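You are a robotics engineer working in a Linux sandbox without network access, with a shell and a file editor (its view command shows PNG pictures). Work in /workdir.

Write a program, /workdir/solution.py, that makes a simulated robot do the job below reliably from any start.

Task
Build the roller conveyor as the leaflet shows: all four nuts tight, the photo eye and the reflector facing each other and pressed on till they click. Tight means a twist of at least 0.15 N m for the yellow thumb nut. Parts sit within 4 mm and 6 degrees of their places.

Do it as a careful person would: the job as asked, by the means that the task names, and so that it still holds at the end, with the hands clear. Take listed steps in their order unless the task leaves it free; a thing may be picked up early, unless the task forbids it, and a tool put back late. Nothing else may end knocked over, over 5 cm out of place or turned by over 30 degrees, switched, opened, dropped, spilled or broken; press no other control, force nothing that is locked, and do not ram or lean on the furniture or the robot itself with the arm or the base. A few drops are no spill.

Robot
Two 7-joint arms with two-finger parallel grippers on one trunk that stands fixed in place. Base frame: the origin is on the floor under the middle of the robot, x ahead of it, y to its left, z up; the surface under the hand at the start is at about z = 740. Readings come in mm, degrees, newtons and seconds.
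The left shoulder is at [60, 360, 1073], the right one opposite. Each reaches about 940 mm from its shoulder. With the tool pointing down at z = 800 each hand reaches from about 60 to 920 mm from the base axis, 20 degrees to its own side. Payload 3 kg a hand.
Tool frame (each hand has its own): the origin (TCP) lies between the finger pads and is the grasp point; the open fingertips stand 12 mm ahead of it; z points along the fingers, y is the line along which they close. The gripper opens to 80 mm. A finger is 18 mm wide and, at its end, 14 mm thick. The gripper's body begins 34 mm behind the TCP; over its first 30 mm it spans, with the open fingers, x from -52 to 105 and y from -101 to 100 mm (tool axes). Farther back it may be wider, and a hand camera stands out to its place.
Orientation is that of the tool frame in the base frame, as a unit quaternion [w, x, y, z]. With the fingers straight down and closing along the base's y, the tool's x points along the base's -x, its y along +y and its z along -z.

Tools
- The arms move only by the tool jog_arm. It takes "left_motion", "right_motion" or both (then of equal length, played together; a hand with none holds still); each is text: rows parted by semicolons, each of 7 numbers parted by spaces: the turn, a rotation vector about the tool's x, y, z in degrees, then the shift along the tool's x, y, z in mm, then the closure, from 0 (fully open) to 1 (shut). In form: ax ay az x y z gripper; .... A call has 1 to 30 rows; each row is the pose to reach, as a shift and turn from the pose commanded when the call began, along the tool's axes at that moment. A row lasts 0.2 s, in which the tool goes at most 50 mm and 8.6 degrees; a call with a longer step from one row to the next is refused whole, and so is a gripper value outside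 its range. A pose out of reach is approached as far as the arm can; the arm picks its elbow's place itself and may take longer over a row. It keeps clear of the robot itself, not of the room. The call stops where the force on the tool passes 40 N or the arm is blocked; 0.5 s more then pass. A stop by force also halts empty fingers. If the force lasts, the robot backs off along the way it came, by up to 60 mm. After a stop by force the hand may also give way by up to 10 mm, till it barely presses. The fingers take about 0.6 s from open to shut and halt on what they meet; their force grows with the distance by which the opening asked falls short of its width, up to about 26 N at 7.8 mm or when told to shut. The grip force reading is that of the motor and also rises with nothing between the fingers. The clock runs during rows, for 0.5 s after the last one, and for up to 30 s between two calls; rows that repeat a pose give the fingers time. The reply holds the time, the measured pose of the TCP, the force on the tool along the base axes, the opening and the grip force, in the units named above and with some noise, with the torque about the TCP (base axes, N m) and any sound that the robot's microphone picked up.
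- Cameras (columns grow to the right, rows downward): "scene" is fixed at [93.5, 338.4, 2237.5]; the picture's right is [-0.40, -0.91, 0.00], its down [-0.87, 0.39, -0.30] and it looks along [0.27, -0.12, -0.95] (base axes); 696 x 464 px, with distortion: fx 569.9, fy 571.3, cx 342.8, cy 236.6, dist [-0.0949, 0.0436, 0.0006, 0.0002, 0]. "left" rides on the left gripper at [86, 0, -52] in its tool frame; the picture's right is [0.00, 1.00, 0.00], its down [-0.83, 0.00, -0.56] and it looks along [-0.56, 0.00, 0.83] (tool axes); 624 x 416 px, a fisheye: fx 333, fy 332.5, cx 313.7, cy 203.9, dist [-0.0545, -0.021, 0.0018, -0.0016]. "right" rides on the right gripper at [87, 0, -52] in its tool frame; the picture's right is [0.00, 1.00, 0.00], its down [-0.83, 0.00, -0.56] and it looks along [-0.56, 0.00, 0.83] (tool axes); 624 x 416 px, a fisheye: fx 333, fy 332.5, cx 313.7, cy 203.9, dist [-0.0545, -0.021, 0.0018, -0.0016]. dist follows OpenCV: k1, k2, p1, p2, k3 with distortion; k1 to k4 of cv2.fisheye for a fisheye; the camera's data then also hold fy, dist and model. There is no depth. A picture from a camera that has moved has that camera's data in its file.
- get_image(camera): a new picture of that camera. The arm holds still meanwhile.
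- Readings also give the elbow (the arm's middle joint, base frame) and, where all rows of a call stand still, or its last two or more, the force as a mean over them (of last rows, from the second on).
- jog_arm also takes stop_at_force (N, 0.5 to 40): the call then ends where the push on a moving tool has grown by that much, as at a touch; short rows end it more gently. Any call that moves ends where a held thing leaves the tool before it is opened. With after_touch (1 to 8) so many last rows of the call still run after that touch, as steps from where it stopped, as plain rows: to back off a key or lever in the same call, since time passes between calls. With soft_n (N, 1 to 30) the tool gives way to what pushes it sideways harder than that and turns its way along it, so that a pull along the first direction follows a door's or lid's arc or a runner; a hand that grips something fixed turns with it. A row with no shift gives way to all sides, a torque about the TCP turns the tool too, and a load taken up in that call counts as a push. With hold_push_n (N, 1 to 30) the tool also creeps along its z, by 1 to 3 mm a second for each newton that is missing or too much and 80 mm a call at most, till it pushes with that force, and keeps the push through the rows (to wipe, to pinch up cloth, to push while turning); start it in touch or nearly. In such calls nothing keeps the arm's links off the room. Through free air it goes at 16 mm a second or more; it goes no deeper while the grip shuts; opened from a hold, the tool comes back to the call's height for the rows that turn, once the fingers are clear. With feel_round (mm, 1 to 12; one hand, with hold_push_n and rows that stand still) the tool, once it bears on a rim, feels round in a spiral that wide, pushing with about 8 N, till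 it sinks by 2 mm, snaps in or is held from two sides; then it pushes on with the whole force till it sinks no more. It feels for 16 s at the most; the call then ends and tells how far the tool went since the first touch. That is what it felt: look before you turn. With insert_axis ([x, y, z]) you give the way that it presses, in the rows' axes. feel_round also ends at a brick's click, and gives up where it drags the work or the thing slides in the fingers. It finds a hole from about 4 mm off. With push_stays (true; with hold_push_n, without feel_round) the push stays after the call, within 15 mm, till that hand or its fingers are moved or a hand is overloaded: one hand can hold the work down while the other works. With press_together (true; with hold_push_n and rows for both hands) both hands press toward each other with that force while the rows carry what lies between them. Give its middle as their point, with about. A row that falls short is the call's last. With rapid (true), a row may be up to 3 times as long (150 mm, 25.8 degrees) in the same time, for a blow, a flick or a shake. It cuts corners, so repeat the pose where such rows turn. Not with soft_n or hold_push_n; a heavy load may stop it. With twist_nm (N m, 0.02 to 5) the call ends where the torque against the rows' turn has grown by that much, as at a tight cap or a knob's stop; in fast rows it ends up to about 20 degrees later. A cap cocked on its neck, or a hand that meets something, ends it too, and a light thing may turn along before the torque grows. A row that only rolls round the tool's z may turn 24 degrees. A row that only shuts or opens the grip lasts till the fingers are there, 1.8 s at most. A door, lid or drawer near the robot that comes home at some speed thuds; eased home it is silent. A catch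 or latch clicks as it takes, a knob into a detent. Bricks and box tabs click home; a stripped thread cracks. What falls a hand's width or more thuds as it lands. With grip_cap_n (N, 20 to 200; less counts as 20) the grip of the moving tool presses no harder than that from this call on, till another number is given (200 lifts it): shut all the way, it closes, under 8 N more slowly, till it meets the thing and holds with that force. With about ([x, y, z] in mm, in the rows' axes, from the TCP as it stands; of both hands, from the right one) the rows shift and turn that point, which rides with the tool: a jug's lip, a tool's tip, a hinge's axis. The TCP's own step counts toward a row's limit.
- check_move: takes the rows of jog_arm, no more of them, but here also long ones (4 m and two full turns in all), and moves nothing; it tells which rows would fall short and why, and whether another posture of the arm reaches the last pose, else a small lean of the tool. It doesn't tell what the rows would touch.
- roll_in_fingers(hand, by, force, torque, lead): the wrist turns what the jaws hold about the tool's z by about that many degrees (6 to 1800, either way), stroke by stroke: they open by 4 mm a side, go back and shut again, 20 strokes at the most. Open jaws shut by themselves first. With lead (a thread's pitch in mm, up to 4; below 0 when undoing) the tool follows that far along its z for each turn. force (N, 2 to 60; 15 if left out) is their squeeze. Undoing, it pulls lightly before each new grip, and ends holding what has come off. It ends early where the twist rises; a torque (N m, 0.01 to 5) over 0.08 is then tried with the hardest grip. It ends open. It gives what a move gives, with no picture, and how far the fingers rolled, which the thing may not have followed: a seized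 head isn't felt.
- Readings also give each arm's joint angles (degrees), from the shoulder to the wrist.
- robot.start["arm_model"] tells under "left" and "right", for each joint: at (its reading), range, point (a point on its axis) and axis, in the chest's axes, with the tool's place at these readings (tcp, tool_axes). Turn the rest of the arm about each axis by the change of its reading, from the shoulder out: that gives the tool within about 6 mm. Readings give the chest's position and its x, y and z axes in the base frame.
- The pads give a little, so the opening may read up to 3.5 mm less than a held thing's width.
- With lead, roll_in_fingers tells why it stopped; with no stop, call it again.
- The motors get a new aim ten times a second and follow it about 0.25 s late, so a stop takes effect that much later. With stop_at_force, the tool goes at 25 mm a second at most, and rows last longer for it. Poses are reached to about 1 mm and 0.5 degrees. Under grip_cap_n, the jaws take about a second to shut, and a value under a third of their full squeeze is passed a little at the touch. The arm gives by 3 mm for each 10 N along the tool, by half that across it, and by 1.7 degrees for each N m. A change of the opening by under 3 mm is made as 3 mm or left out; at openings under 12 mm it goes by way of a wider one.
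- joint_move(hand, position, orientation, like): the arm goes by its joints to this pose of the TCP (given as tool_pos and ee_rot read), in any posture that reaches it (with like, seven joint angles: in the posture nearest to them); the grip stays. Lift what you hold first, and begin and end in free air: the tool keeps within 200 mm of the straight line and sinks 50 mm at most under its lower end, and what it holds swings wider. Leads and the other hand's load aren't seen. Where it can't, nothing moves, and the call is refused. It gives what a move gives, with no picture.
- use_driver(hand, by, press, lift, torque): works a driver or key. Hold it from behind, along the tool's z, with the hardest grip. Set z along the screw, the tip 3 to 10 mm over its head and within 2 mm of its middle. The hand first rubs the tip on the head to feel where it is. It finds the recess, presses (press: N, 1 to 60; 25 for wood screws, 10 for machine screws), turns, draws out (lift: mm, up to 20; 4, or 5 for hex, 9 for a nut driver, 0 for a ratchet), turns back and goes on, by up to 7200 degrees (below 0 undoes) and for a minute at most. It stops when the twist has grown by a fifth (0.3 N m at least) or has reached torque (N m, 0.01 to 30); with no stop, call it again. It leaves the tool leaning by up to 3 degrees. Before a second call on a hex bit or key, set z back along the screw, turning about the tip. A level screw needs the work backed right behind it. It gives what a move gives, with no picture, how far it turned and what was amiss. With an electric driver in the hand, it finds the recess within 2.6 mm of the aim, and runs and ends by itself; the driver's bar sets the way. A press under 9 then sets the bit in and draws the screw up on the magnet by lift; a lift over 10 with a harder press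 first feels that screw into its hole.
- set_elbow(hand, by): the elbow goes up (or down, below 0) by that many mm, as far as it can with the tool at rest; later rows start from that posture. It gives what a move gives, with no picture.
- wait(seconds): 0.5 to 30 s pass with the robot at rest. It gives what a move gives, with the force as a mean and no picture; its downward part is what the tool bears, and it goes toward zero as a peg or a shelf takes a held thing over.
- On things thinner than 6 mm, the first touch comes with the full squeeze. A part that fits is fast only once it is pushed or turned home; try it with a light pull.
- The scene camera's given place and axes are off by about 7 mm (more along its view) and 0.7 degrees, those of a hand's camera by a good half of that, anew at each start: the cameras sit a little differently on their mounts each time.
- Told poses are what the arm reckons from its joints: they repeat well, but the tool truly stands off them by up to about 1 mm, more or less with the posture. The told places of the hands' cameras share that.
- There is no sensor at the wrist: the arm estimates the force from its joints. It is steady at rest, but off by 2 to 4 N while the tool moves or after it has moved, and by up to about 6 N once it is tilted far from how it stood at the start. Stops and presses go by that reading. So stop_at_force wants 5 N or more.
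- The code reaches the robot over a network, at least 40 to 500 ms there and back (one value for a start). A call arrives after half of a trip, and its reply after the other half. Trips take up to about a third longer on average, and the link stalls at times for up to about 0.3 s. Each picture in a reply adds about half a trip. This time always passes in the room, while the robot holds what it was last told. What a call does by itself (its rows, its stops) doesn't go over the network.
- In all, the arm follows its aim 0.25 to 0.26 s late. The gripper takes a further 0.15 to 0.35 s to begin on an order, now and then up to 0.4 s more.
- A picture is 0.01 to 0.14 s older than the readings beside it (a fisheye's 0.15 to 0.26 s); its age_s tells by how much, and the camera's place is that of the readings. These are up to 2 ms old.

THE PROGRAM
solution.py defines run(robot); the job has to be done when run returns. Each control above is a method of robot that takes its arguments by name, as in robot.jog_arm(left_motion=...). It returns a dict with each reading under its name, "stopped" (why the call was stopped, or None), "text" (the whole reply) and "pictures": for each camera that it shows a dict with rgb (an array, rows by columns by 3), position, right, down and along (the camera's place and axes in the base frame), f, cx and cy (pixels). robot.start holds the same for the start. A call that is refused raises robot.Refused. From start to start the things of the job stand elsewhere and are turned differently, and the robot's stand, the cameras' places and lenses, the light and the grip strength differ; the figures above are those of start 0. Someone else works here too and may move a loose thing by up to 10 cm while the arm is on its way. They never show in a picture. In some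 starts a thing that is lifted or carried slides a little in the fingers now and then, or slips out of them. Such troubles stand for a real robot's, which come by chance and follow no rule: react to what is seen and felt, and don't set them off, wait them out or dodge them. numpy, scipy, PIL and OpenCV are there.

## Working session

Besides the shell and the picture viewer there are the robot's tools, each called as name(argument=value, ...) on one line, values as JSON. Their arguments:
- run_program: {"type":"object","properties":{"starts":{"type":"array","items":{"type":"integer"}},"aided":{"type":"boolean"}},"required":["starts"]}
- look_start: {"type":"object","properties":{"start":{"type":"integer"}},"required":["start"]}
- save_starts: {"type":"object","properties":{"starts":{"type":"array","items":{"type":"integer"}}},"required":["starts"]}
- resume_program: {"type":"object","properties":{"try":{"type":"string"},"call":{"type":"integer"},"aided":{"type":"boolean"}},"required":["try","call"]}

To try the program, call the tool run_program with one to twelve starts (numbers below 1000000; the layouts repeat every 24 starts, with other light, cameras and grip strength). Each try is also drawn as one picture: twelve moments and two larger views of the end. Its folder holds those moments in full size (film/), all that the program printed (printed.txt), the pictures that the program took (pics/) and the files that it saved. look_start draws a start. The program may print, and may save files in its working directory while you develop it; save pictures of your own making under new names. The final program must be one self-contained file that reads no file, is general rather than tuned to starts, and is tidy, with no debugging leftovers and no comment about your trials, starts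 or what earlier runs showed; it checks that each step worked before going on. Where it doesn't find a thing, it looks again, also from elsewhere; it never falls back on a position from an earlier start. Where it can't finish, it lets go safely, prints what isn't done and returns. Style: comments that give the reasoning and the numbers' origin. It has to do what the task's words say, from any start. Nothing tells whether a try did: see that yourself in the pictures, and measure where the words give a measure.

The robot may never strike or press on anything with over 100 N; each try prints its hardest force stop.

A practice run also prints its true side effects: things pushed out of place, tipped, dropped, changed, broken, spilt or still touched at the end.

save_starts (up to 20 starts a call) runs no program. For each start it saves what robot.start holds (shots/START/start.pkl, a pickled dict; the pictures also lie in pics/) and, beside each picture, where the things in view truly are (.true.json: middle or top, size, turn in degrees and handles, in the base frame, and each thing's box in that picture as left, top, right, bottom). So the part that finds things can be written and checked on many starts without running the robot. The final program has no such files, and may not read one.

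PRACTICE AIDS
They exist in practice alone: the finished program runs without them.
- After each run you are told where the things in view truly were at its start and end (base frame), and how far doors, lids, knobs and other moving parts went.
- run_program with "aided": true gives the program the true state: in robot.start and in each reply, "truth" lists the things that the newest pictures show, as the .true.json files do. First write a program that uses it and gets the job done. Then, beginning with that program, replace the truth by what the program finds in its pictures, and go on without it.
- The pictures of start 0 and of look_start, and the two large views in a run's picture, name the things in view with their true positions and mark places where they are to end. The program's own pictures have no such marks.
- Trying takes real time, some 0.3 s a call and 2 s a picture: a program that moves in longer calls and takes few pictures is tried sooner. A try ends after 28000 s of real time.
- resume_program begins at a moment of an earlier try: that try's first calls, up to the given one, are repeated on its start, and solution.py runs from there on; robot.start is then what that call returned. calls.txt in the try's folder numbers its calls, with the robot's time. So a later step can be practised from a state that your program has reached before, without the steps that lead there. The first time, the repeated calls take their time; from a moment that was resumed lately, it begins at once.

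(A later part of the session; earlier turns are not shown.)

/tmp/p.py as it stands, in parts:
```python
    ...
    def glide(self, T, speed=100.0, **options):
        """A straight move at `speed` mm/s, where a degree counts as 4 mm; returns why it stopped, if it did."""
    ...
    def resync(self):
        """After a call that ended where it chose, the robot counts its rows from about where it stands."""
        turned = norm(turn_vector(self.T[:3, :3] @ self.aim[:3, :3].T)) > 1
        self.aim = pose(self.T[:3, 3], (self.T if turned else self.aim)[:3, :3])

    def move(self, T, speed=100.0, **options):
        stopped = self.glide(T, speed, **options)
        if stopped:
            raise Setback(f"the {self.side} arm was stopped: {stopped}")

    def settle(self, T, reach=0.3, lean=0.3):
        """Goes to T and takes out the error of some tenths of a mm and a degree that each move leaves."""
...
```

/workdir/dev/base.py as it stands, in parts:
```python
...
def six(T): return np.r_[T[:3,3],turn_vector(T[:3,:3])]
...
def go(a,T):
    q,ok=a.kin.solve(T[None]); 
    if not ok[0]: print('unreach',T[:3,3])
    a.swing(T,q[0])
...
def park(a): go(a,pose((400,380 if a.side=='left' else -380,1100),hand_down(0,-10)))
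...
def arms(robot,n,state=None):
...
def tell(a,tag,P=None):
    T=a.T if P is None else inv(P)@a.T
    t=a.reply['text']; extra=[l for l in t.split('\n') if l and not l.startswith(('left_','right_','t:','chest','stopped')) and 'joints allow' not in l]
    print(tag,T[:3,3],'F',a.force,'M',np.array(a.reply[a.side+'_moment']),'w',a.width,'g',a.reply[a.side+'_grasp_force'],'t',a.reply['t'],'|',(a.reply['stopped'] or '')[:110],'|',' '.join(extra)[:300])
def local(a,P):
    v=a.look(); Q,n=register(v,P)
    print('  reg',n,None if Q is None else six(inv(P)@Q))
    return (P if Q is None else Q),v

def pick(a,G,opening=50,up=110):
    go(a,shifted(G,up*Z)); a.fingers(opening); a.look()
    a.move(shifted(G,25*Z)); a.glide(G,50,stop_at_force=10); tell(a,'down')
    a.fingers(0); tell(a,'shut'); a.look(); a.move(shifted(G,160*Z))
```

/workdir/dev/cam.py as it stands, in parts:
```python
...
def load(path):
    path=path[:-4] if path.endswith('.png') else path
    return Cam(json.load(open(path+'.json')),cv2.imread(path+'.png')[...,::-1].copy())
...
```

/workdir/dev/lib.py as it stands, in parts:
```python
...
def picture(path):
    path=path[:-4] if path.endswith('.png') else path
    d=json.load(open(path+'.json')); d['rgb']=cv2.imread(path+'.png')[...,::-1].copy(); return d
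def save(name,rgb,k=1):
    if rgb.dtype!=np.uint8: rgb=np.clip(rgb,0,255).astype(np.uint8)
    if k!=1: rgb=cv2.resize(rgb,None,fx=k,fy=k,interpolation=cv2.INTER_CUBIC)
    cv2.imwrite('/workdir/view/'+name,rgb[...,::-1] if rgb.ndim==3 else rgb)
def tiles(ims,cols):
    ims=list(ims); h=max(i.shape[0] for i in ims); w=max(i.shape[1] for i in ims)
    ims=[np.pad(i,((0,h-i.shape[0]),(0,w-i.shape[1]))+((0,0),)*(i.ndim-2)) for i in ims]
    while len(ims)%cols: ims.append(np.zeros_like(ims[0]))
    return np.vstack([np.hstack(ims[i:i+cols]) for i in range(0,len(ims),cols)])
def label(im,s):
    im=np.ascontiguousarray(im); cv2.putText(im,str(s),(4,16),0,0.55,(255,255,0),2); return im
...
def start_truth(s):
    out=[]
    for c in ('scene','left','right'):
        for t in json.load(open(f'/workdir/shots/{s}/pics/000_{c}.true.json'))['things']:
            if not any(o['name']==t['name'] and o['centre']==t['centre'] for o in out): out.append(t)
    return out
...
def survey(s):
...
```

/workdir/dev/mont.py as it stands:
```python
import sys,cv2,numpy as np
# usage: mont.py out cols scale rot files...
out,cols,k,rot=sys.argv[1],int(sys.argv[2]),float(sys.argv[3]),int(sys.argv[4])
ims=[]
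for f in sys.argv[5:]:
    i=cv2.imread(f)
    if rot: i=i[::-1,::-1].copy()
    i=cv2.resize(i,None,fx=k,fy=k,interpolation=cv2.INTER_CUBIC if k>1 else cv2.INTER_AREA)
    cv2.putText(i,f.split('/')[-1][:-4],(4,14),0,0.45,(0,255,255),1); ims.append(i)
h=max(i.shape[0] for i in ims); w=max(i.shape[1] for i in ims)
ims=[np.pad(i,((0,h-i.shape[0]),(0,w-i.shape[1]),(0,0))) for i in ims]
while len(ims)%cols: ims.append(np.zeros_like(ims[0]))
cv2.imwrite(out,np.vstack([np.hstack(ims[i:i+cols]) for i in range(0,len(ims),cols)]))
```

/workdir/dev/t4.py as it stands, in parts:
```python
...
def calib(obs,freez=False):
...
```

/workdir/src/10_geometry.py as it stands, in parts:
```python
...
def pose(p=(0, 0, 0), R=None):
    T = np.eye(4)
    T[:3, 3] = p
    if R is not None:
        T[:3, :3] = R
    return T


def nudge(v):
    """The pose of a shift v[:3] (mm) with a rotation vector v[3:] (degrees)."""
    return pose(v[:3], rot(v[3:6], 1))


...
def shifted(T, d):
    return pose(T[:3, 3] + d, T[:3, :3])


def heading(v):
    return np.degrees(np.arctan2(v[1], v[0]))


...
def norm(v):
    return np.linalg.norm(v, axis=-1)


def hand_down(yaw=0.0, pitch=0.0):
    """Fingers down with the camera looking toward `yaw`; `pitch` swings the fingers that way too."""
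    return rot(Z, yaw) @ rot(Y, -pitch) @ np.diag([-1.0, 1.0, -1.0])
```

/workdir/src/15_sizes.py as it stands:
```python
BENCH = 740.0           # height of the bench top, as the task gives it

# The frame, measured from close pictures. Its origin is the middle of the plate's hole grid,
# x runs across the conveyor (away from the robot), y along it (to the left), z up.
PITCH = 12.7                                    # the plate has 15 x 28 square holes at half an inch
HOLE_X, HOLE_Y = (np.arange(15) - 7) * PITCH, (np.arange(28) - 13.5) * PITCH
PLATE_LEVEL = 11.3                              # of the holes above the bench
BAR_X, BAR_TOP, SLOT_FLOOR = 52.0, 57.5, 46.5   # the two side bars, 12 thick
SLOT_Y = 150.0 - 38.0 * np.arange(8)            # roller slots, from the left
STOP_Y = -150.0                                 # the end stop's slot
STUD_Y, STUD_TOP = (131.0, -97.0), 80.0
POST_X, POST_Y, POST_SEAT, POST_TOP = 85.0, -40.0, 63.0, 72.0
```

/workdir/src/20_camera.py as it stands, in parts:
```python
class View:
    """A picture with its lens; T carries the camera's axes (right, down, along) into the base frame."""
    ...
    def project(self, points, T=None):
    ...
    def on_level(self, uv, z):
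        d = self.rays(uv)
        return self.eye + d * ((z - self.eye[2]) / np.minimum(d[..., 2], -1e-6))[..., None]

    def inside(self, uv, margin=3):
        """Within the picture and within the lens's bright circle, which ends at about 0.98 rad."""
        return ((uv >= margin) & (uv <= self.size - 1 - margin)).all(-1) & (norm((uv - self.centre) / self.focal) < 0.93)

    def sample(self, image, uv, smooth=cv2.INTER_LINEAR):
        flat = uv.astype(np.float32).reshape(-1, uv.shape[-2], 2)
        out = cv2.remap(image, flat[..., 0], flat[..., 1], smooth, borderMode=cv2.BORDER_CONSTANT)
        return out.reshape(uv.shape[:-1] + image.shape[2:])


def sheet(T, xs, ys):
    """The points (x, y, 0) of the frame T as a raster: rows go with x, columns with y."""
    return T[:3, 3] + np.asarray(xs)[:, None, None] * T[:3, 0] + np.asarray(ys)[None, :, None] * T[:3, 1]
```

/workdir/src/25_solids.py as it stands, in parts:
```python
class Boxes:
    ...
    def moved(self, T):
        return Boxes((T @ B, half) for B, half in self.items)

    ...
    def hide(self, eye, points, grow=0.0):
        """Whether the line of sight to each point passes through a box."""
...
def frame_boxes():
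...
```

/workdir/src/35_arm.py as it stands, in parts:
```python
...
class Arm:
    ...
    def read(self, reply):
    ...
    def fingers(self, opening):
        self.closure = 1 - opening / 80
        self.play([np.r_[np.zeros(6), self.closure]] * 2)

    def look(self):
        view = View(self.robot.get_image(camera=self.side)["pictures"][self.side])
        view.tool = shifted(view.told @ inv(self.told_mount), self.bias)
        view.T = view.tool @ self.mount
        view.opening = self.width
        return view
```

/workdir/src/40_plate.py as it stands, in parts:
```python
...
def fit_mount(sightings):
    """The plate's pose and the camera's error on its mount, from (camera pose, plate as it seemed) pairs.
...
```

resume_program(try="010_start0", call=46)

```text
start 0: the program ran to its end; ended at 262 s after 51 calls; force stops 0; side effects: none; picture: runs/013_start0/film.png
truly, at the start (base frame, mm): grey roller middle [755.0, 474.0, 751.0], turned 166.0 degrees; grey roller middle [534.0, -408.0, 751.0], turned 159.0 degrees; grey roller middle [626.0, 326.0, 759.0], turned -90.0 degrees; grey roller middle [541.0, 483.0, 751.0], turned -25.0 degrees; grey roller middle [597.0, -150.0, 759.0], turned -88.0 degrees; blue roller middle [595.0, 391.0, 759.0], turned -90.0 degrees; grey roller middle [480.0, -199.0, 751.0], turned -143.0 degrees; blue roller middle [761.0, -308.0, 751.0], turned 16.0 degrees; white guide rail middle [319.0, 144.0, 748.0], turned -91.0 degrees; white guide rail middle [437.0, 62.0, 748.0], turned -92.0 degrees; red end stop middle [397.0, -172.0, 764.0], turned -176.0 degrees; yellow thumb nut middle [471.0, 257.0, 748.0], turned 10.0 degrees; yellow thumb nut middle [394.0, 300.0, 748.0], turned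 -38.0 degrees; yellow thumb nut middle [431.0, 448.0, 748.0], turned 47.0 degrees; yellow thumb nut middle [373.0, 177.0, 748.0], turned -38.0 degrees; black photo eye middle [329.0, -81.0, 752.0], turned 20.0 degrees
truly, at the end (base frame, mm): grey roller middle [755.0, 474.0, 751.0], turned 166.0 degrees; grey roller middle [565.0, 167.0, 802.0], turned 90.0 degrees; grey roller middle [626.0, 326.0, 759.0], turned -90.0 degrees; grey roller middle [541.0, 483.0, 751.0], turned -25.0 degrees; grey roller middle [597.0, -150.0, 759.0], turned -88.0 degrees; blue roller middle [595.0, 391.0, 759.0], turned -90.0 degrees; grey roller middle [480.0, -199.0, 751.0], turned -143.0 degrees; blue roller middle [761.0, -308.0, 751.0], turned 16.0 degrees; white guide rail middle [319.0, 144.0, 748.0], turned -91.0 degrees; white guide rail middle [437.0, 62.0, 748.0], turned -92.0 degrees; red end stop middle [397.0, -172.0, 764.0], turned -176.0 degrees; yellow thumb nut middle [471.0, 257.0, 748.0], turned 10.0 degrees; yellow thumb nut middle [394.0, 300.0, 748.0], turned -38.0 degrees; yellow thumb nut middle [431.0, 448.0, 748.0], turned 47.0 degrees; yellow thumb nut middle [617.0, 186.0, 834.0], turned 83.0 degrees; black photo eye middle [329.0, -81.0, 752.0], turned 20.0 degrees
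down [438.62  99.89 775.14] F [-0.7 -0.6 -0.1] M [ 0.14 -0.02  0.05] w 34.3 g 0.1 t 87.9 | stopped in row 2 (left hand): the force on the tool changed by as much as was asked; the commanded pose now li | 
shut [438.22  99.99 775.74] F [ 1.2 -1.6  1. ] M [0.2  0.12 0.01] w 0.0 g 17.8 t 89.5 |  | 
  reg 145 [ 0.2  -0.17  0.11  0.03 -0.03  0.04]
over [51.65 55.04 99.47] F [-0.8  0.9 -1.4] M [-0.12 -0.14  0.05] w 0.0 g 17.5 t 102.6 |  | 
[  0.04  -0.35 -26.97   0.03   0.13   0.12]
in [51.54 55.12 70.97] F [-2.1  0.9  0.1] M [-0.03 -0.07  0.17] w 0.0 g 18.3 t 104.9 |  | 
[ 0.12 -0.46  1.53  0.03  0.13  0.12]
rel [51.34 54.92 69.77] F [-0.2  0.5 -0.5] M [-0.02  0.    0.16] w 25.8 g 0.1 t 107.0 |  | 
down [372.62 176.79 754.34] F [0.1 0.  0.3] M [0.05 0.12 0.22] w 44.9 g 0.0 t 117.6 |  | 
shut [372.52 176.79 754.14] F [-0.8  0.2 -0.8] M [0.02 0.07 0.22] w 24.1 g 25.8 t 119.6 |  | 
  reg 131 [-0.31  0.24 -0.09  0.01 -0.02  0.06]
over [ 51.34 131.36 106.69] F [-0.5  0.2 -0.4] M [ 0.    0.03 -0.01] w 24.1 g 26.3 t 133.6 |  | 
in [ 51.54 130.36  94.39] F [-0.6 -0.7  0.3] M [ 0.16 -0.07  0.14] w 24.1 g 26.1 t 135.5 | stopped in row 6 (left hand): the force on the tool changed by as much as was asked; the commanded pose now li | 
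roll [ 51.94 130.46  91.39] F [-0.5  0.6 -1.5] M [-0.33  0.05  0.05] w 38.1 g 0.1 t 200.0 |  | fingers rolled: 1140.0 strokes: 7
eft_elbow: [294.9, 417.2, 1292.0]
right_tool_pos: [400.2, -380.3, 1101.2]
right_ee_rot: [-0.086, 0.001, 0.996, -0.001]
right_ft_force: [-0.5, 0.6, 0.5]
right_mean force: [-0.46, 0.58, 0.57]
right_moment: [-0.13, 0.09, 0.07]
right_width: 28.9
right_grasp_force: 0.0
right_joint angles: [-2.8, -32.0, -0.2, 143.6, -0.7, 78.4, -2.8]
right_elbow: [-37.9, -354.9, 1385.3]
chest position: [-0.1, 0.0, 1073.1]
chest axes: [[1.0, 0.0, 0.0], [0.0, 1.0, 0.0], [0.0, 0.0, 1.0]]
fingers rolled: 1140.0
strokes: 7
roll [ 51.94 130.26  90.09] F [-0.5 -0.2 -0.3] M [ 0.   -0.04 -0.02] w 38.1 g 0.1 t 261.8 |  | fingers rolled: 900.0 strokes: 6
]
left_elbow: [296.9, 421.9, 1289.1]
right_tool_pos: [400.2, -380.3, 1101.2]
right_ee_rot: [-0.086, 0.001, 0.996, -0.001]
right_ft_force: [0.1, 0.1, -0.8]
right_mean force: [0.09, 0.14, -0.77]
right_moment: [-0.08, 0.1, 0.1]
right_width: 28.9
right_grasp_force: 0.0
right_joint angles: [-2.8, -32.0, -0.2, 143.6, -0.7, 78.4, -2.8]
right_elbow: [-37.9, -354.9, 1385.3]
chest position: [-0.1, 0.0, 1073.1]
chest axes: [[1.0, 0.0, 0.0], [0.0, 1.0, 0.0], [0.0, 0.0, 1.0]]
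fingers rolled: 900.0
strokes: 6
```

```bash
cd /workdir; ls runs/013_start0/pics/*.png | tr '\n' ' '; cat > solution.py <<'EOF'
exec(open('/workdir/dev/base.py').read())
def run(robot):
    L,R,P=arms(robot,0,'/workdir/dev/state0.pkl')
    R.move(shifted(R.aim,100*Z)); park(R)
    a=L
    F=pose((319,144,748),rot(Z,-91))
    G=F@pose((-38,0,7),hand_down(0))
    pick(a,G,34)
    def place(Q): return Q@pose((52,17,57.5+8),rot(Z,-90))@inv(F)@G
    S=place(P); go(a,shifted(S,80*Z)); a.move(shifted(S,27*Z)); Q,v=local(a,P); S=place(Q)
    a.settle(shifted(S,27*Z),lean=.15); tell(a,'over',Q); print(six(inv(S)@a.T)); a.look()
    a.glide(shifted(a.aim,-29*Z),25,stop_at_force=6); tell(a,'in',Q); print(six(inv(S)@a.T)); a.look()
    a.fingers(26); tell(a,'rel',Q); a.move(shifted(a.aim,90*Z)); a.look()
    # nut
    G=pose((373,177,748+6),hand_down(0))
    pick(a,G,45)
    def place(Q): return Q@pose((52,131,73.5+14),hand_down(0))
    S=place(P); go(a,shifted(S,80*Z)); a.move(shifted(S,20*Z)); Q,v=local(a,P); S=place(Q)
    a.settle(shifted(S,20*Z)); tell(a,'over',Q)
    a.glide(shifted(a.aim,-21*Z),15,stop_at_force=5); tell(a,'in',Q); a.look()
    for i in range(4):
        a.read(robot.roll_in_fingers(hand='left',by=1800,force=15,torque=0.25,lead=1.0)); a.resync(); tell(a,'roll',Q); a.look()
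        if a.reply['stopped']: print(a.reply['stopped']); break
EOF
```

```text
runs/013_start0/pics/058_right.png runs/013_start0/pics/065_left.png runs/013_start0/pics/070_left.png runs/013_start0/pics/075_left.png runs/013_start0/pics/084_left.png runs/013_start0/pics/087_left.png runs/013_start0/pics/091_left.png runs/013_start0/pics/094_left.png runs/013_start0/pics/099_left.png runs/013_start0/pics/104_left.png runs/013_start0/pics/114_left.png runs/013_start0/pics/117_left.png runs/013_start0/pics/120_left.png 
```

resume_program(try="010_start0", call=46)

```text
start 0: the program ran to its end; ended at 309 s after 53 calls; force stops 0; side effects: none; picture: runs/014_start0/film.png
truly, at the start (base frame, mm): grey roller middle [755.0, 474.0, 751.0], turned 166.0 degrees; grey roller middle [534.0, -408.0, 751.0], turned 159.0 degrees; grey roller middle [626.0, 326.0, 759.0], turned -90.0 degrees; grey roller middle [541.0, 483.0, 751.0], turned -25.0 degrees; grey roller middle [597.0, -150.0, 759.0], turned -88.0 degrees; blue roller middle [595.0, 391.0, 759.0], turned -90.0 degrees; grey roller middle [480.0, -199.0, 751.0], turned -143.0 degrees; blue roller middle [761.0, -308.0, 751.0], turned 16.0 degrees; white guide rail middle [319.0, 144.0, 748.0], turned -91.0 degrees; white guide rail middle [437.0, 62.0, 748.0], turned -92.0 degrees; red end stop middle [397.0, -172.0, 764.0], turned -176.0 degrees; yellow thumb nut middle [471.0, 257.0, 748.0], turned 10.0 degrees; yellow thumb nut middle [394.0, 300.0, 748.0], turned -38.0 degrees; yellow thumb nut middle [431.0, 448.0, 748.0], turned 47.0 degrees; yellow thumb nut middle [373.0, 177.0, 748.0], turned -38.0 degrees; black photo eye middle [329.0, -81.0, 752.0], turned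 20.0 degrees
truly, at the end (base frame, mm): grey roller middle [755.0, 474.0, 751.0], turned 166.0 degrees; grey roller middle [565.0, 167.0, 802.0], turned 90.0 degrees; grey roller middle [626.0, 326.0, 759.0], turned -90.0 degrees; grey roller middle [541.0, 483.0, 751.0], turned -25.0 degrees; grey roller middle [597.0, -150.0, 759.0], turned -88.0 degrees; blue roller middle [595.0, 391.0, 759.0], turned -90.0 degrees; grey roller middle [480.0, -199.0, 751.0], turned -143.0 degrees; blue roller middle [761.0, -308.0, 751.0], turned 16.0 degrees; white guide rail middle [618.0, 73.0, 818.0], turned -90.0 degrees; white guide rail middle [437.0, 62.0, 748.0], turned -92.0 degrees; red end stop middle [397.0, -172.0, 764.0], turned -176.0 degrees; yellow thumb nut middle [471.0, 257.0, 748.0], turned 10.0 degrees; yellow thumb nut middle [394.0, 300.0, 748.0], turned -38.0 degrees; yellow thumb nut middle [431.0, 448.0, 748.0], turned 47.0 degrees; yellow thumb nut middle [617.0, 186.0, 834.0], turned -168.0 degrees; black photo eye middle [329.0, -81.0, 752.0], turned 20.0 degrees
unreach [319.66 181.99 865.  ]
down [319.52 181.79 754.64] F [-0.5  0.6  0.2] M [-0.03  0.02  0.03] w 34.3 g 0.1 t 89.1 |  | 
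shut [319.62 181.89 754.74] F [-0.6  0.4  0. ] M [-0.02  0.02  0.  ] w 13.6 g 26.4 t 90.6 |  | 
  reg 106 [-0.07  0.13 -0.29  0.09  0.11  0.03]
over [52.38 55.85 99.53] F [-0.2  1.4 -2.2] M [-0.01 -0.06  0.23] w 13.6 g 26.0 t 105.5 |  | 
[  0.85   0.38 -27.03  -0.19   0.15   0.03]
in [52.32 55.31 73.43] F [ 0.9 -0.2 -0.8] M [0.09 0.16 0.17] w 13.6 g 25.8 t 108.1 | stopped in row 6 (left hand): the force on the tool changed by as much as was asked; the commanded pose now li | 
[ 0.31  0.32 -0.93 -0.19 -0.01  0.03]
rel [52.42 55.31 73.43] F [0.2 0.  0.5] M [-0.03  0.    0.12] w 25.5 g 0.0 t 110.0 |  | 
down [373.12 176.69 754.14] F [-1.2  1.8  0.6] M [-0.15 -0.12  0.17] w 44.5 g 0.0 t 120.6 |  | 
shut [373.02 176.69 754.14] F [-1.4  1.8  0.4] M [-0.13 -0.14  0.16] w 24.1 g 25.9 t 122.1 |  | 
  reg 132 [-0.21  0.36 -0.74  0.01 -0.04  0.05]
over [ 51.48 131.06 107.8 ] F [-0.9 -0.1 -1. ] M [ 0.14 -0.09  0.04] w 24.1 g 25.2 t 136.3 |  | 
in [ 51.87 130.66  95.6 ] F [ 1.3 -3.  -2.9] M [ 0.02 -0.22  0.07] w 24.1 g 26.3 t 138.2 | stopped in row 6 (left hand): the force on the tool changed by as much as was asked; the commanded pose now li | 
roll [ 51.77 130.26  92.5 ] F [-1.4  0.2 -0.6] M [ 0.04 -0.13  0.07] w 38.1 g 0.1 t 202.7 |  | fingers rolled: 1140.0 strokes: 7
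roll [ 51.66 130.86  89.9 ] F [-0.7  0.4 -1.5] M [-0.04  0.02  0.05] w 38.1 g 0.2 t 264.6 |  | fingers rolled: 900.0 strokes: 6
roll [ 51.86 130.66  89.2 ] F [-0.5  0.5 -2.1] M [ 0.06 -0.2   0.27] w 37.7 g 0.0 t 308.3 | the twist at the wrist rose to the torque asked for | fingers rolled: 234.0 strokes: 5
the twist at the wrist rose to the torque asked for
```

```bash
cd /workdir; ls runs/014_start0/pics/*.png | xargs -n1 basename | tr '\n' ' '; python3 dev/mont.py view/a.png 3 1 1 $(ls runs/014_start0/pics/*left.png | head -12)
```

```text
058_right.png 065_left.png 071_left.png 076_left.png 085_left.png 088_left.png 091_left.png 095_left.png 100_left.png 105_left.png 115_left.png 118_left.png 121_left.png 124_left.png 
```

View /workdir/view/a.png

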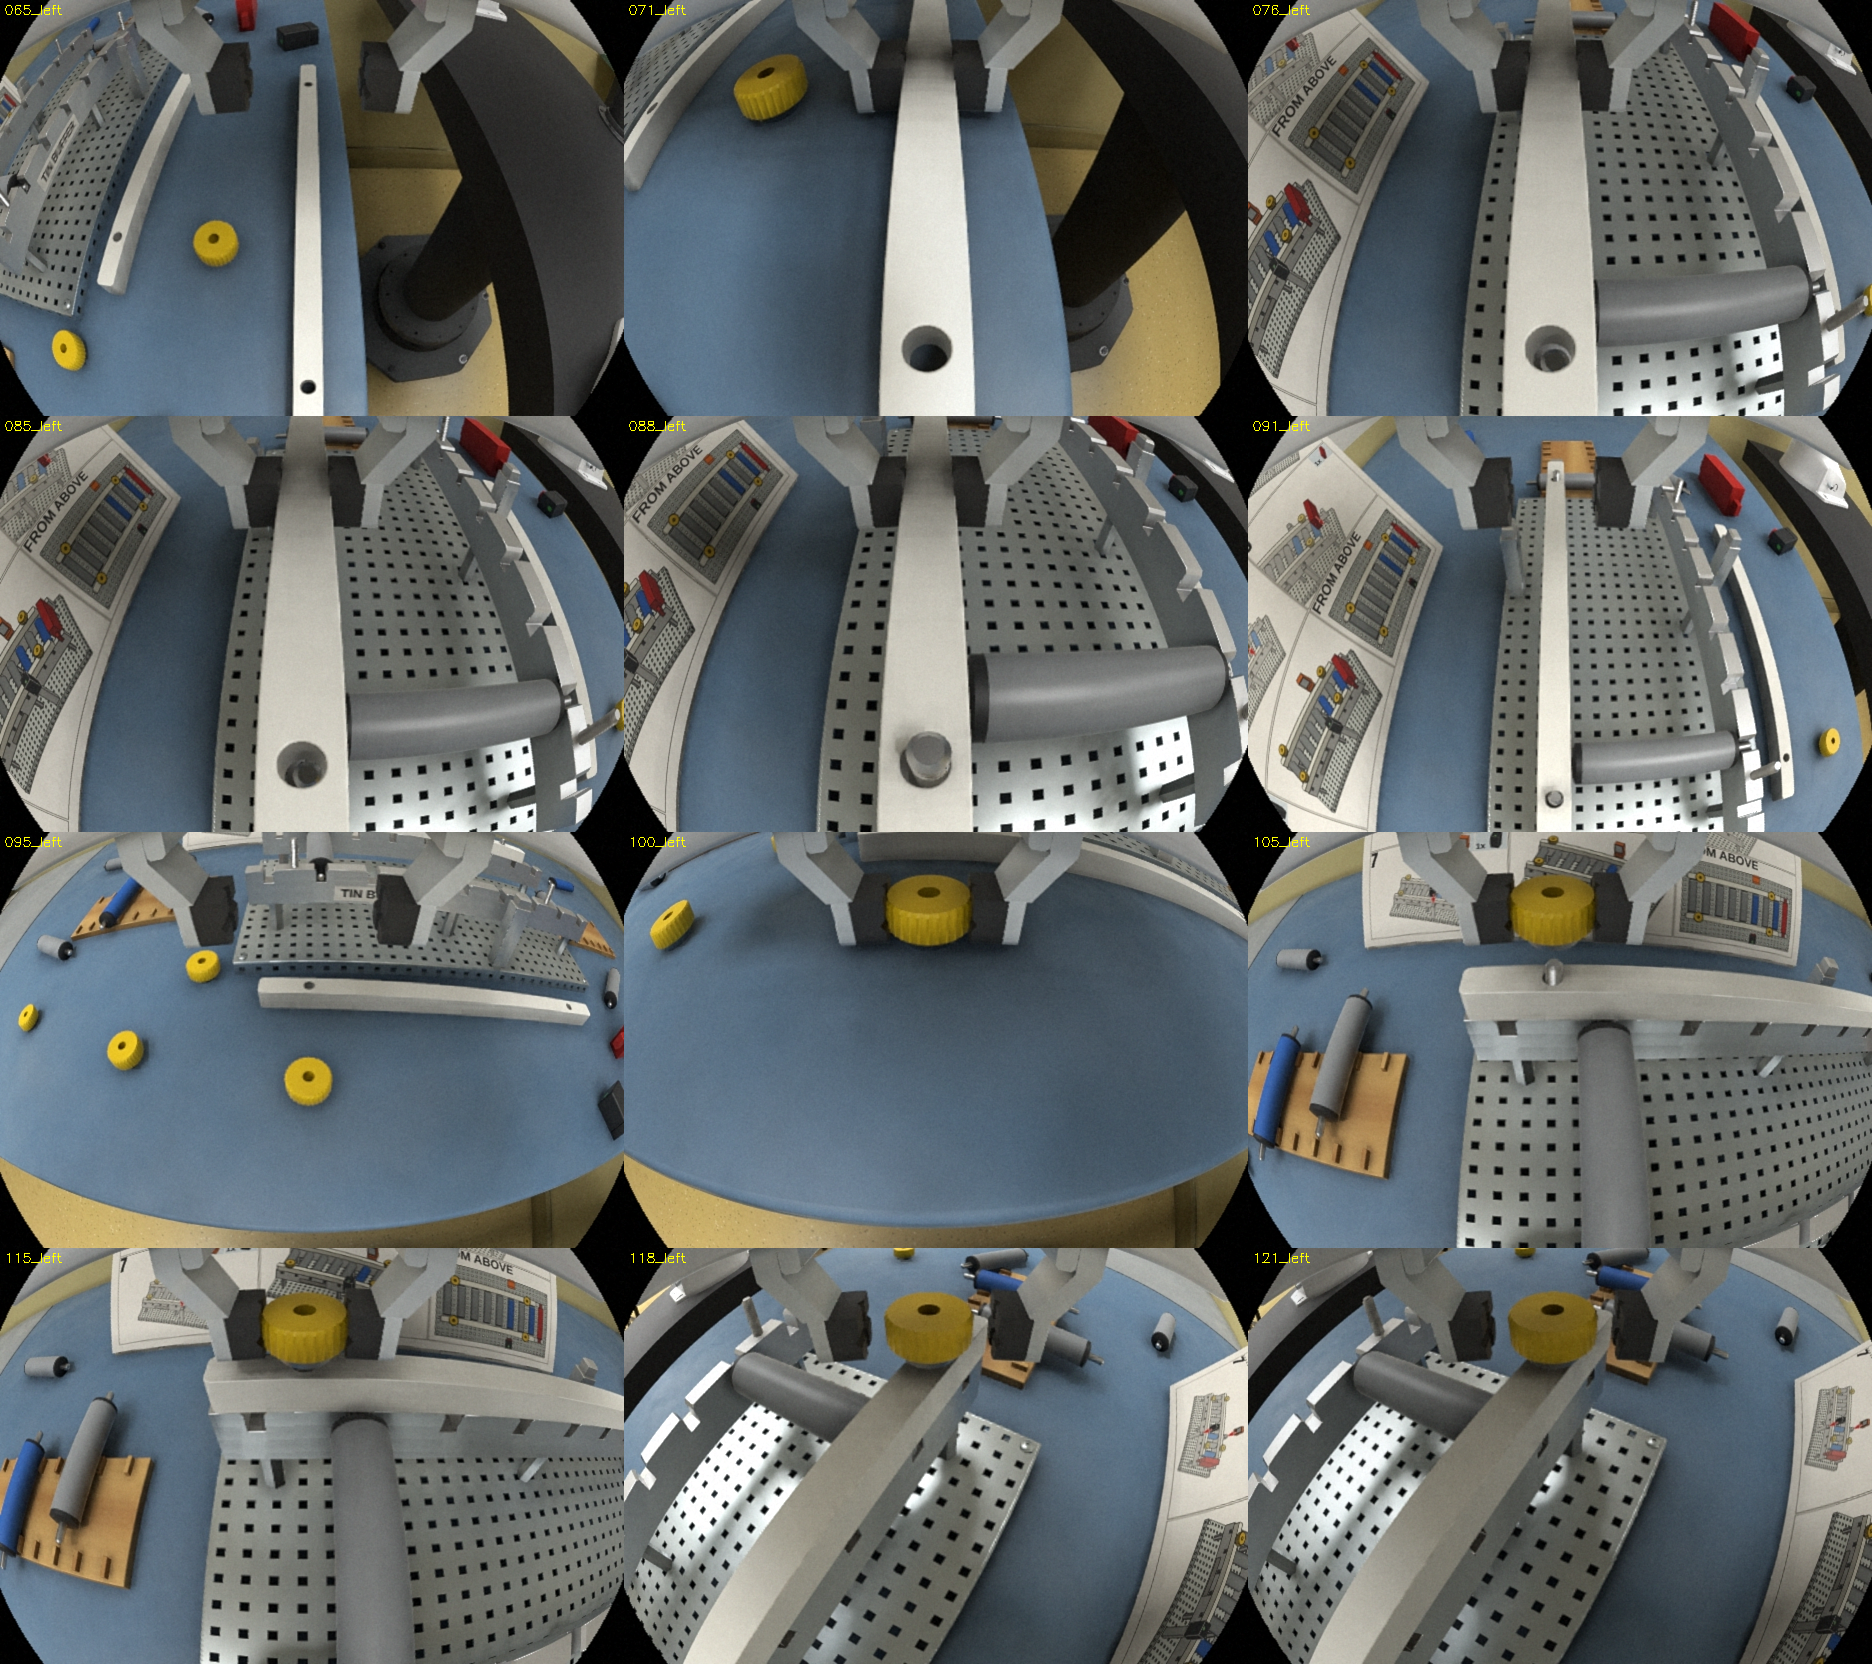

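```bash
cd /workdir; ls runs/005_start0/pics/*.png | xargs -n1 basename | tr '\n' ' '; cat > dev/t5.py <<'EOF'
exec(open('/workdir/dev/lib.py').read())
E=nudge([-1.89,4.61,2.88,0.04,-0.12,0.09])
ims=[]
for f in sorted(glob.glob('/workdir/runs/005_start0/pics/*right.png')):
    n=int(f.split('/')[-1][:3])
    if n<42 or n>98: continue
    v=View(picture(f)); v.T=v.told@E; v.T[2,3]-=1.1
    if n<60: c=(329,-81,752)
    elif n<80:
        m=(v.rgb[...,0].astype(int)-v.rgb[...,2]>110)&(v.rgb[...,0]>1.7*v.rgb[...,1])&(v.rgb[...,1]>0.3*v.rgb[...,0]); 
        c=v.on_level(np.median(np.argwhere(m)[:,::-1],0),752); print(n,c)
    else: c=(397,-172,764)
    uv=v.project(c); d=norm(v.eye-c); r=333*(38 if n<80 else 70)/d
    M=np.array([[-r/150,0,uv[0]+r],[0,-r/150,uv[1]+r]])
    ims.append(label(cv2.warpAffine(v.rgb,M,(300,300),flags=cv2.WARP_INVERSE_MAP|cv2.INTER_CUBIC),n))
    if n<60: ims[-1]=(255*(ims[-1]/255)**.55).astype(np.uint8)
save('a.png',tiles(ims,6))
EOF
python3 dev/t5.py
```

```text
000_left.png 000_right.png 000_scene.png 004_left.png 006_left.png 009_left.png 011_left.png 014_left.png 017_left.png 019_left.png 023_right.png 026_right.png 028_right.png 031_right.png 033_right.png 036_right.png 038_right.png 042_right.png 044_right.png 047_right.png 049_right.png 052_right.png 056_right.png 058_right.png 062_right.png 065_right.png 067_right.png 070_right.png 072_right.png 076_right.png 079_right.png 082_right.png 085_right.png 087_right.png 090_right.png 092_right.png 096_right.png 098_right.png 62 [ 415.62 -305.95  752.  ]
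65 [ 430.26 -324.93  752.  ]
67 [ 423.59 -317.63  752.  ]
70 [ 417.07 -304.38  752.  ]
72 [ 411.44 -320.74  752.  ]
76 [ 423.76 -324.66  752.  ]
79 [ 418.05 -332.01  752.  ]
```

View /workdir/view/a.png

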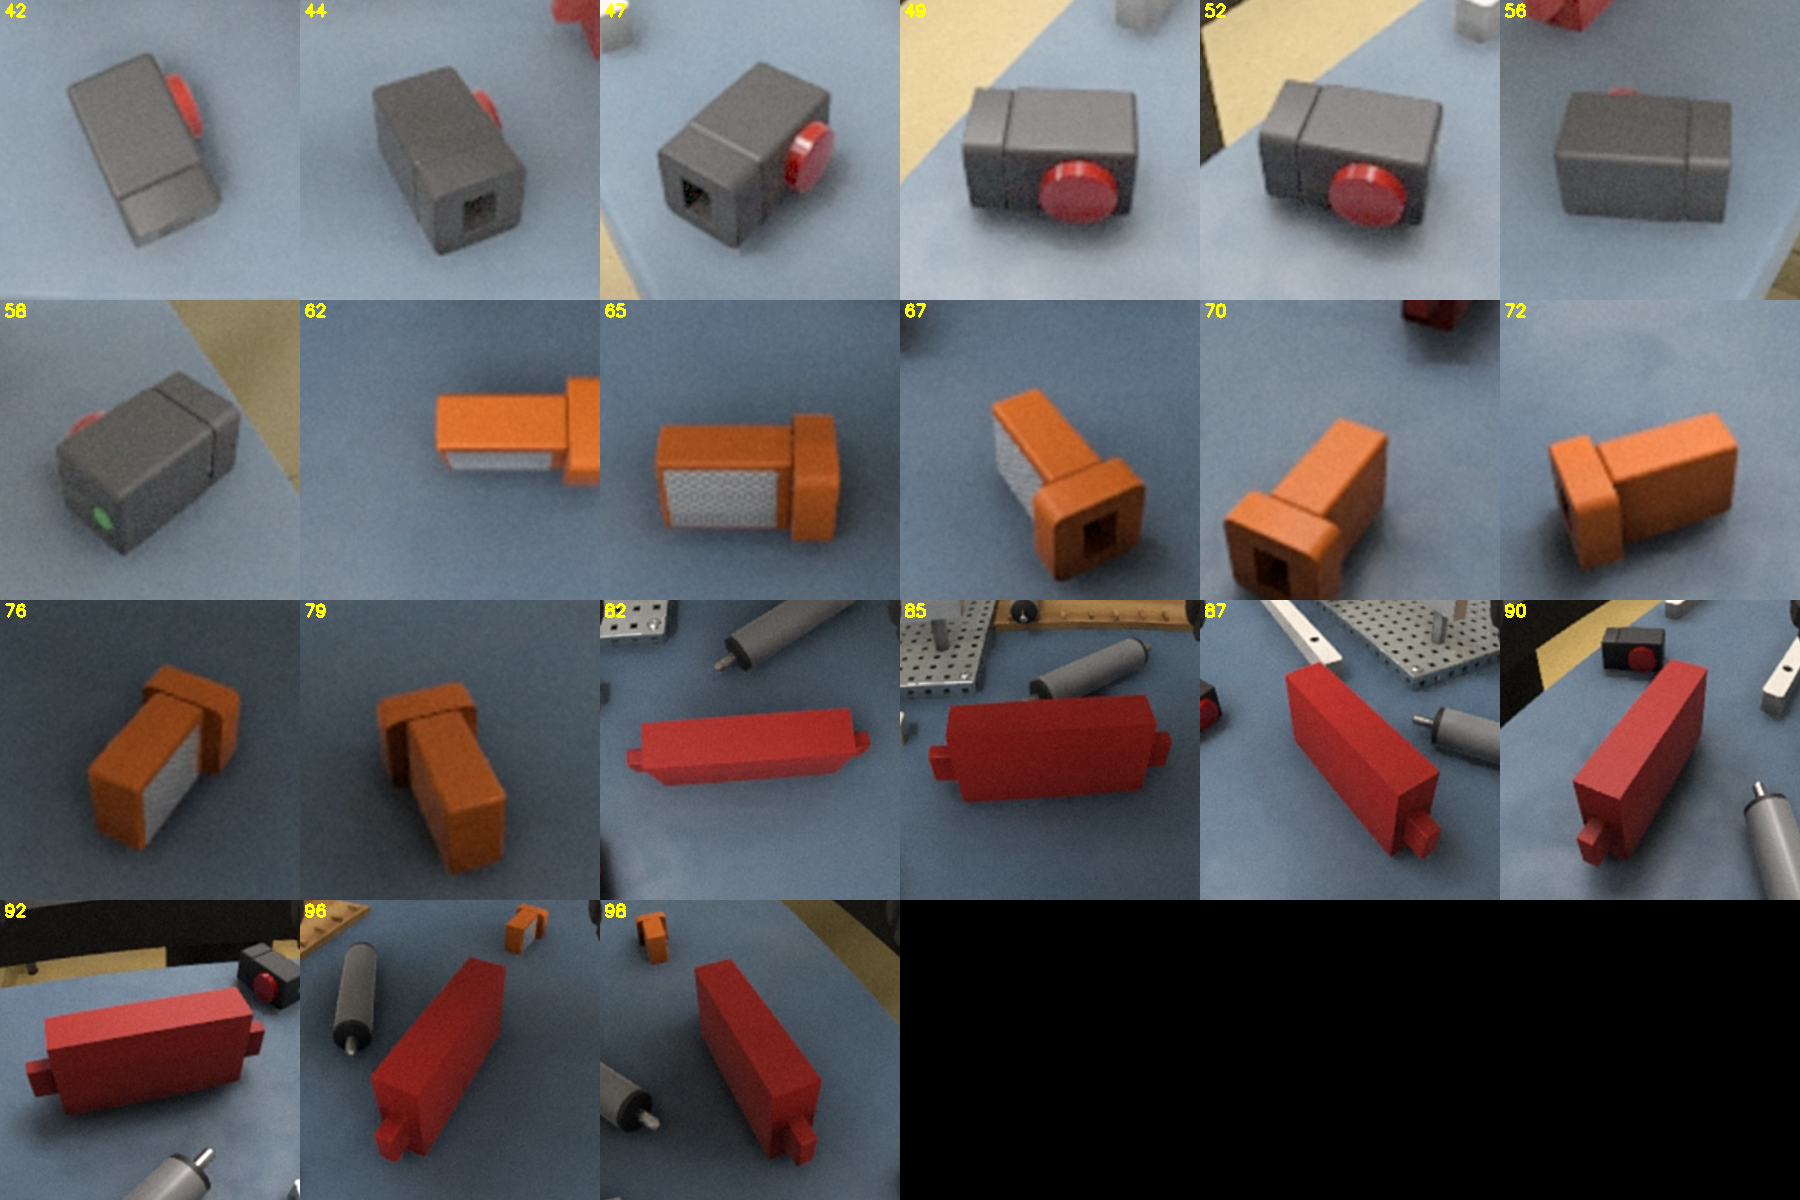

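```bash
cd /workdir; sed -i 's/BAR_X, BAR_TOP, SLOT_FLOOR = 52.0, 57.5, 46.5   # the two side bars, 12 thick/BAR_X, BAR_TOP, AXLE = 52.0, 58.7, 50.7         # the two side bars, 12 thick, and the rollers'"'"' height/; s/(131.0, -97.0), 80.0/(131.0, -97.0), 81.2/; s/85.0, -40.0, 63.0, 72.0/85.0, -40.0, 64.0, 73.0/' src/15_sizes.py
cat > dev/t6.py <<'EOF'
exec(open('/workdir/dev/lib.py').read())
R=pickle.load(open('/workdir/dev/plates.pkl','rb'))
C={}
for s,L in R.items():
    f={side:fit_mount([(l[2],l[5]) for l in L if l[1]==side and l[6]>0.3 and l[7]>4]) for side in ('left','right')}
    PL,PR=f['left'][0],f['right'][0]
    P=pose((*(PL[:2,3]+PR[:2,3])/2,BENCH+PLATE_LEVEL),rot(Z,(heading(PL[:3,0])+heading(PR[:3,0]))/2))
    C[s]={'plate':P,**{k:(v[1],P[:3,3]-v[0][:3,3]) for k,v in f.items()}}
pickle.dump(C,open('/workdir/dev/calib.pkl','wb'))
EOF
python3 dev/t6.py
cat >> dev/lib.py <<'EOF'
def world(s):
    C=pickle.load(open('/workdir/dev/calib.pkl','rb')).get(s)
    if C is None: return None,None
    V=survey(s)
    for v in V:
        E,b=C[v.side]; v.T=shifted(v.told@E,b); v.tool=shifted(v.tool,b)
    return V,C['plate']
EOF
cat > dev/t7.py <<'EOF'
exec(open('/workdir/dev/lib.py').read())
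S={}
for s in range(24):
    V,P=world(s)
    if V is None: continue
    for k in (0,1,2,8,9,10):
        v=V[k]; im=cv2.GaussianBlur(v.rgb.astype(np.float32),(0,0),0.7)
        pts=sheet(pose((P[0,3],0,740)),np.arange(-280,150,10.),np.arange(-500,500,10.)); uv=v.project(pts)
        c=v.sample(im,uv)[v.inside(uv)]; c=c[(c[:,2]>1.2*c[:,0])]; b=np.median(c,0)
        S.setdefault('bench_abs',[]).append(b)
        for q in c[::50]: S.setdefault('bench',[]).append(q/b)
        for t in start_truth(s):
            p=np.array(t['centre']); 
            if 'roller' in t['name']: p=p+11*(v.eye-p)/norm(v.eye-p)*[1,1,1]
            else: p=p+[0,0,t['foot_top_z'][1]-p[2]]
            if 'nut' in t['name']: p=p+[7,0,0]
            uv=v.project(p[None,None])
            if not v.inside(uv,20)[0,0] or uv[0,0,1]>290: continue
            if frame_boxes().moved(P).hide(v.eye,p[None])[0]: continue
            S.setdefault(t['name'],[]).append(v.sample(im,uv)[0,0]/b)
for k,a in S.items():
    a=np.maximum(np.array(a),1e-2); l=np.log(a); f=np.c_[l[:,0]-l[:,1],l[:,2]-l[:,1],l[:,1]]
    print(k,len(a)); print(np.percentile(f,[1,5,50,95,99],axis=0).T)
EOF
python3 dev/t7.py
```

```text
bench_abs 138
[[-0.41 -0.28 -0.22 -0.16 -0.15]
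 [ 0.1   0.11  0.17  0.23  0.26]
 [ 4.32  4.4   4.59  4.74  4.76]]
bench 5398
[[-0.24 -0.04  0.    0.08  0.15]
 [-0.14 -0.07 -0.01  0.02  0.32]
 [-0.79 -0.4  -0.    0.32  0.44]]
grey roller 403
[[ 0.13  0.16  0.18  0.21  0.21]
 [-0.18 -0.18 -0.16 -0.14 -0.11]
 [-0.22 -0.07  0.23  0.46  0.54]]
white guide rail 210
[[ 0.17  0.19  0.22  0.24  0.24]
 [-0.23 -0.23 -0.21 -0.19 -0.16]
 [ 0.62  0.67  0.76  0.86  0.88]]
yellow thumb nut 288
[[ 0.28  0.32  0.37  0.4   0.41]
 [-1.8  -1.73 -1.29 -0.82 -0.69]
 [ 0.31  0.41  0.57  0.74  0.81]]
black photo eye 65
[[ 0.11  0.15  0.19  0.24  0.37]
 [-0.22 -0.21 -0.17 -0.15 -0.1 ]
 [-1.19 -1.04 -0.78 -0.17 -0.02]]
blue roller 130
[[-0.46 -0.43 -0.32 -0.24 -0.21]
 [ 0.33  0.34  0.37  0.41  0.43]
 [-0.46 -0.4  -0.13  0.03  0.18]]
red end stop 70
[[ 0.96  1.08  1.51  1.62  1.65]
 [-0.34 -0.33 -0.27 -0.19 -0.16]
 [-1.24 -1.14 -0.82 -0.36 -0.19]]
```

```bash
cd /workdir; cat >> src/20_camera.py <<'EOF'


ANY, BENCH_BLUE, BLUE, GREY, WHITE, BLACK, YELLOW, RED, ORANGE, WOOD = range(10)


def tints(rgb):
    """For each pixel, how much it looks like each of the colours above, from 0 to 1.

    The blue bench serves as the reference for the camera's colour cast and exposure. The bounds
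    lie midway between the colours that the parts show against it."""
    r, g, b = np.log(cv2.GaussianBlur(rgb.astype(np.float32), (0, 0), 0.7) + 1).transpose(2, 0, 1)
    bench = (np.abs(r - g + 0.22) < 0.14) & (np.abs(b - g - 0.18) < 0.11) & (g > 3.4)
    bench = cv2.erode(bench.astype(np.uint8), np.ones((5, 5), np.uint8)) > 0
    cast = [np.median(c[bench]) for c in (r - g, b - g, g)] if bench.sum() > 1500 else (-0.22, 0.17, 4.6)
    redness, light = r - g - cast[0] - 0.19, g - cast[2]
    warmth = redness - (b - g - cast[1] + 0.18)     # 0 for greys, -0.37 for the bench
    hue = redness / np.maximum(warmth, 0.2)

    def above(value, bound, blur):
        return np.clip(0.5 + (value - bound) / blur, 0, 1)

    plain = above(warmth, -0.18, 0.16) * above(-warmth, -0.3, 0.2)
    warm = above(warmth, 0.45, 0.3)
    amber = above(hue, 0.25, 0.1) * above(-hue, -0.68, 0.15)
    return np.stack([0 * g, above(-warmth, 0.18, 0.16) * above(warmth, -0.68, 0.25), above(-warmth, 0.68, 0.25),
                     plain * above(light, -0.55, 0.3) * above(-light, -0.68, 0.2), plain * above(light, 0.35, 0.3),
                     plain * above(-light, 0.15, 0.4), warm * above(-hue, -0.25, 0.1), warm * above(hue, 0.68, 0.15),
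                     amber * above(redness, 0.52, 0.12), amber * warm * above(-redness, -0.52, 0.12)], -1)
EOF
cat > dev/t8.py <<'EOF'
exec(open('/workdir/dev/lib.py').read())
pal=np.array([[0,0,0],[0,40,80],[0,80,255],[140,140,140],[255,255,255],[160,0,160],[255,255,0],[255,0,0],[255,130,0],[0,140,0]],float)
ims=[]
for s,k in ((1,9),(5,0),(12,10),(20,2),(17,8),(9,4)):
    V,P=world(s); v=V[k]; t=tints(v.rgb)
    ims+= [v.rgb[::-1,::-1],np.clip(t@pal/np.maximum(t.sum(-1,keepdims=True),1),0,255).astype(np.uint8)[::-1,::-1]]
save('a.png',tiles(ims[1::2],3))
EOF
python3 dev/t8.py
```

```text
(no output)
```

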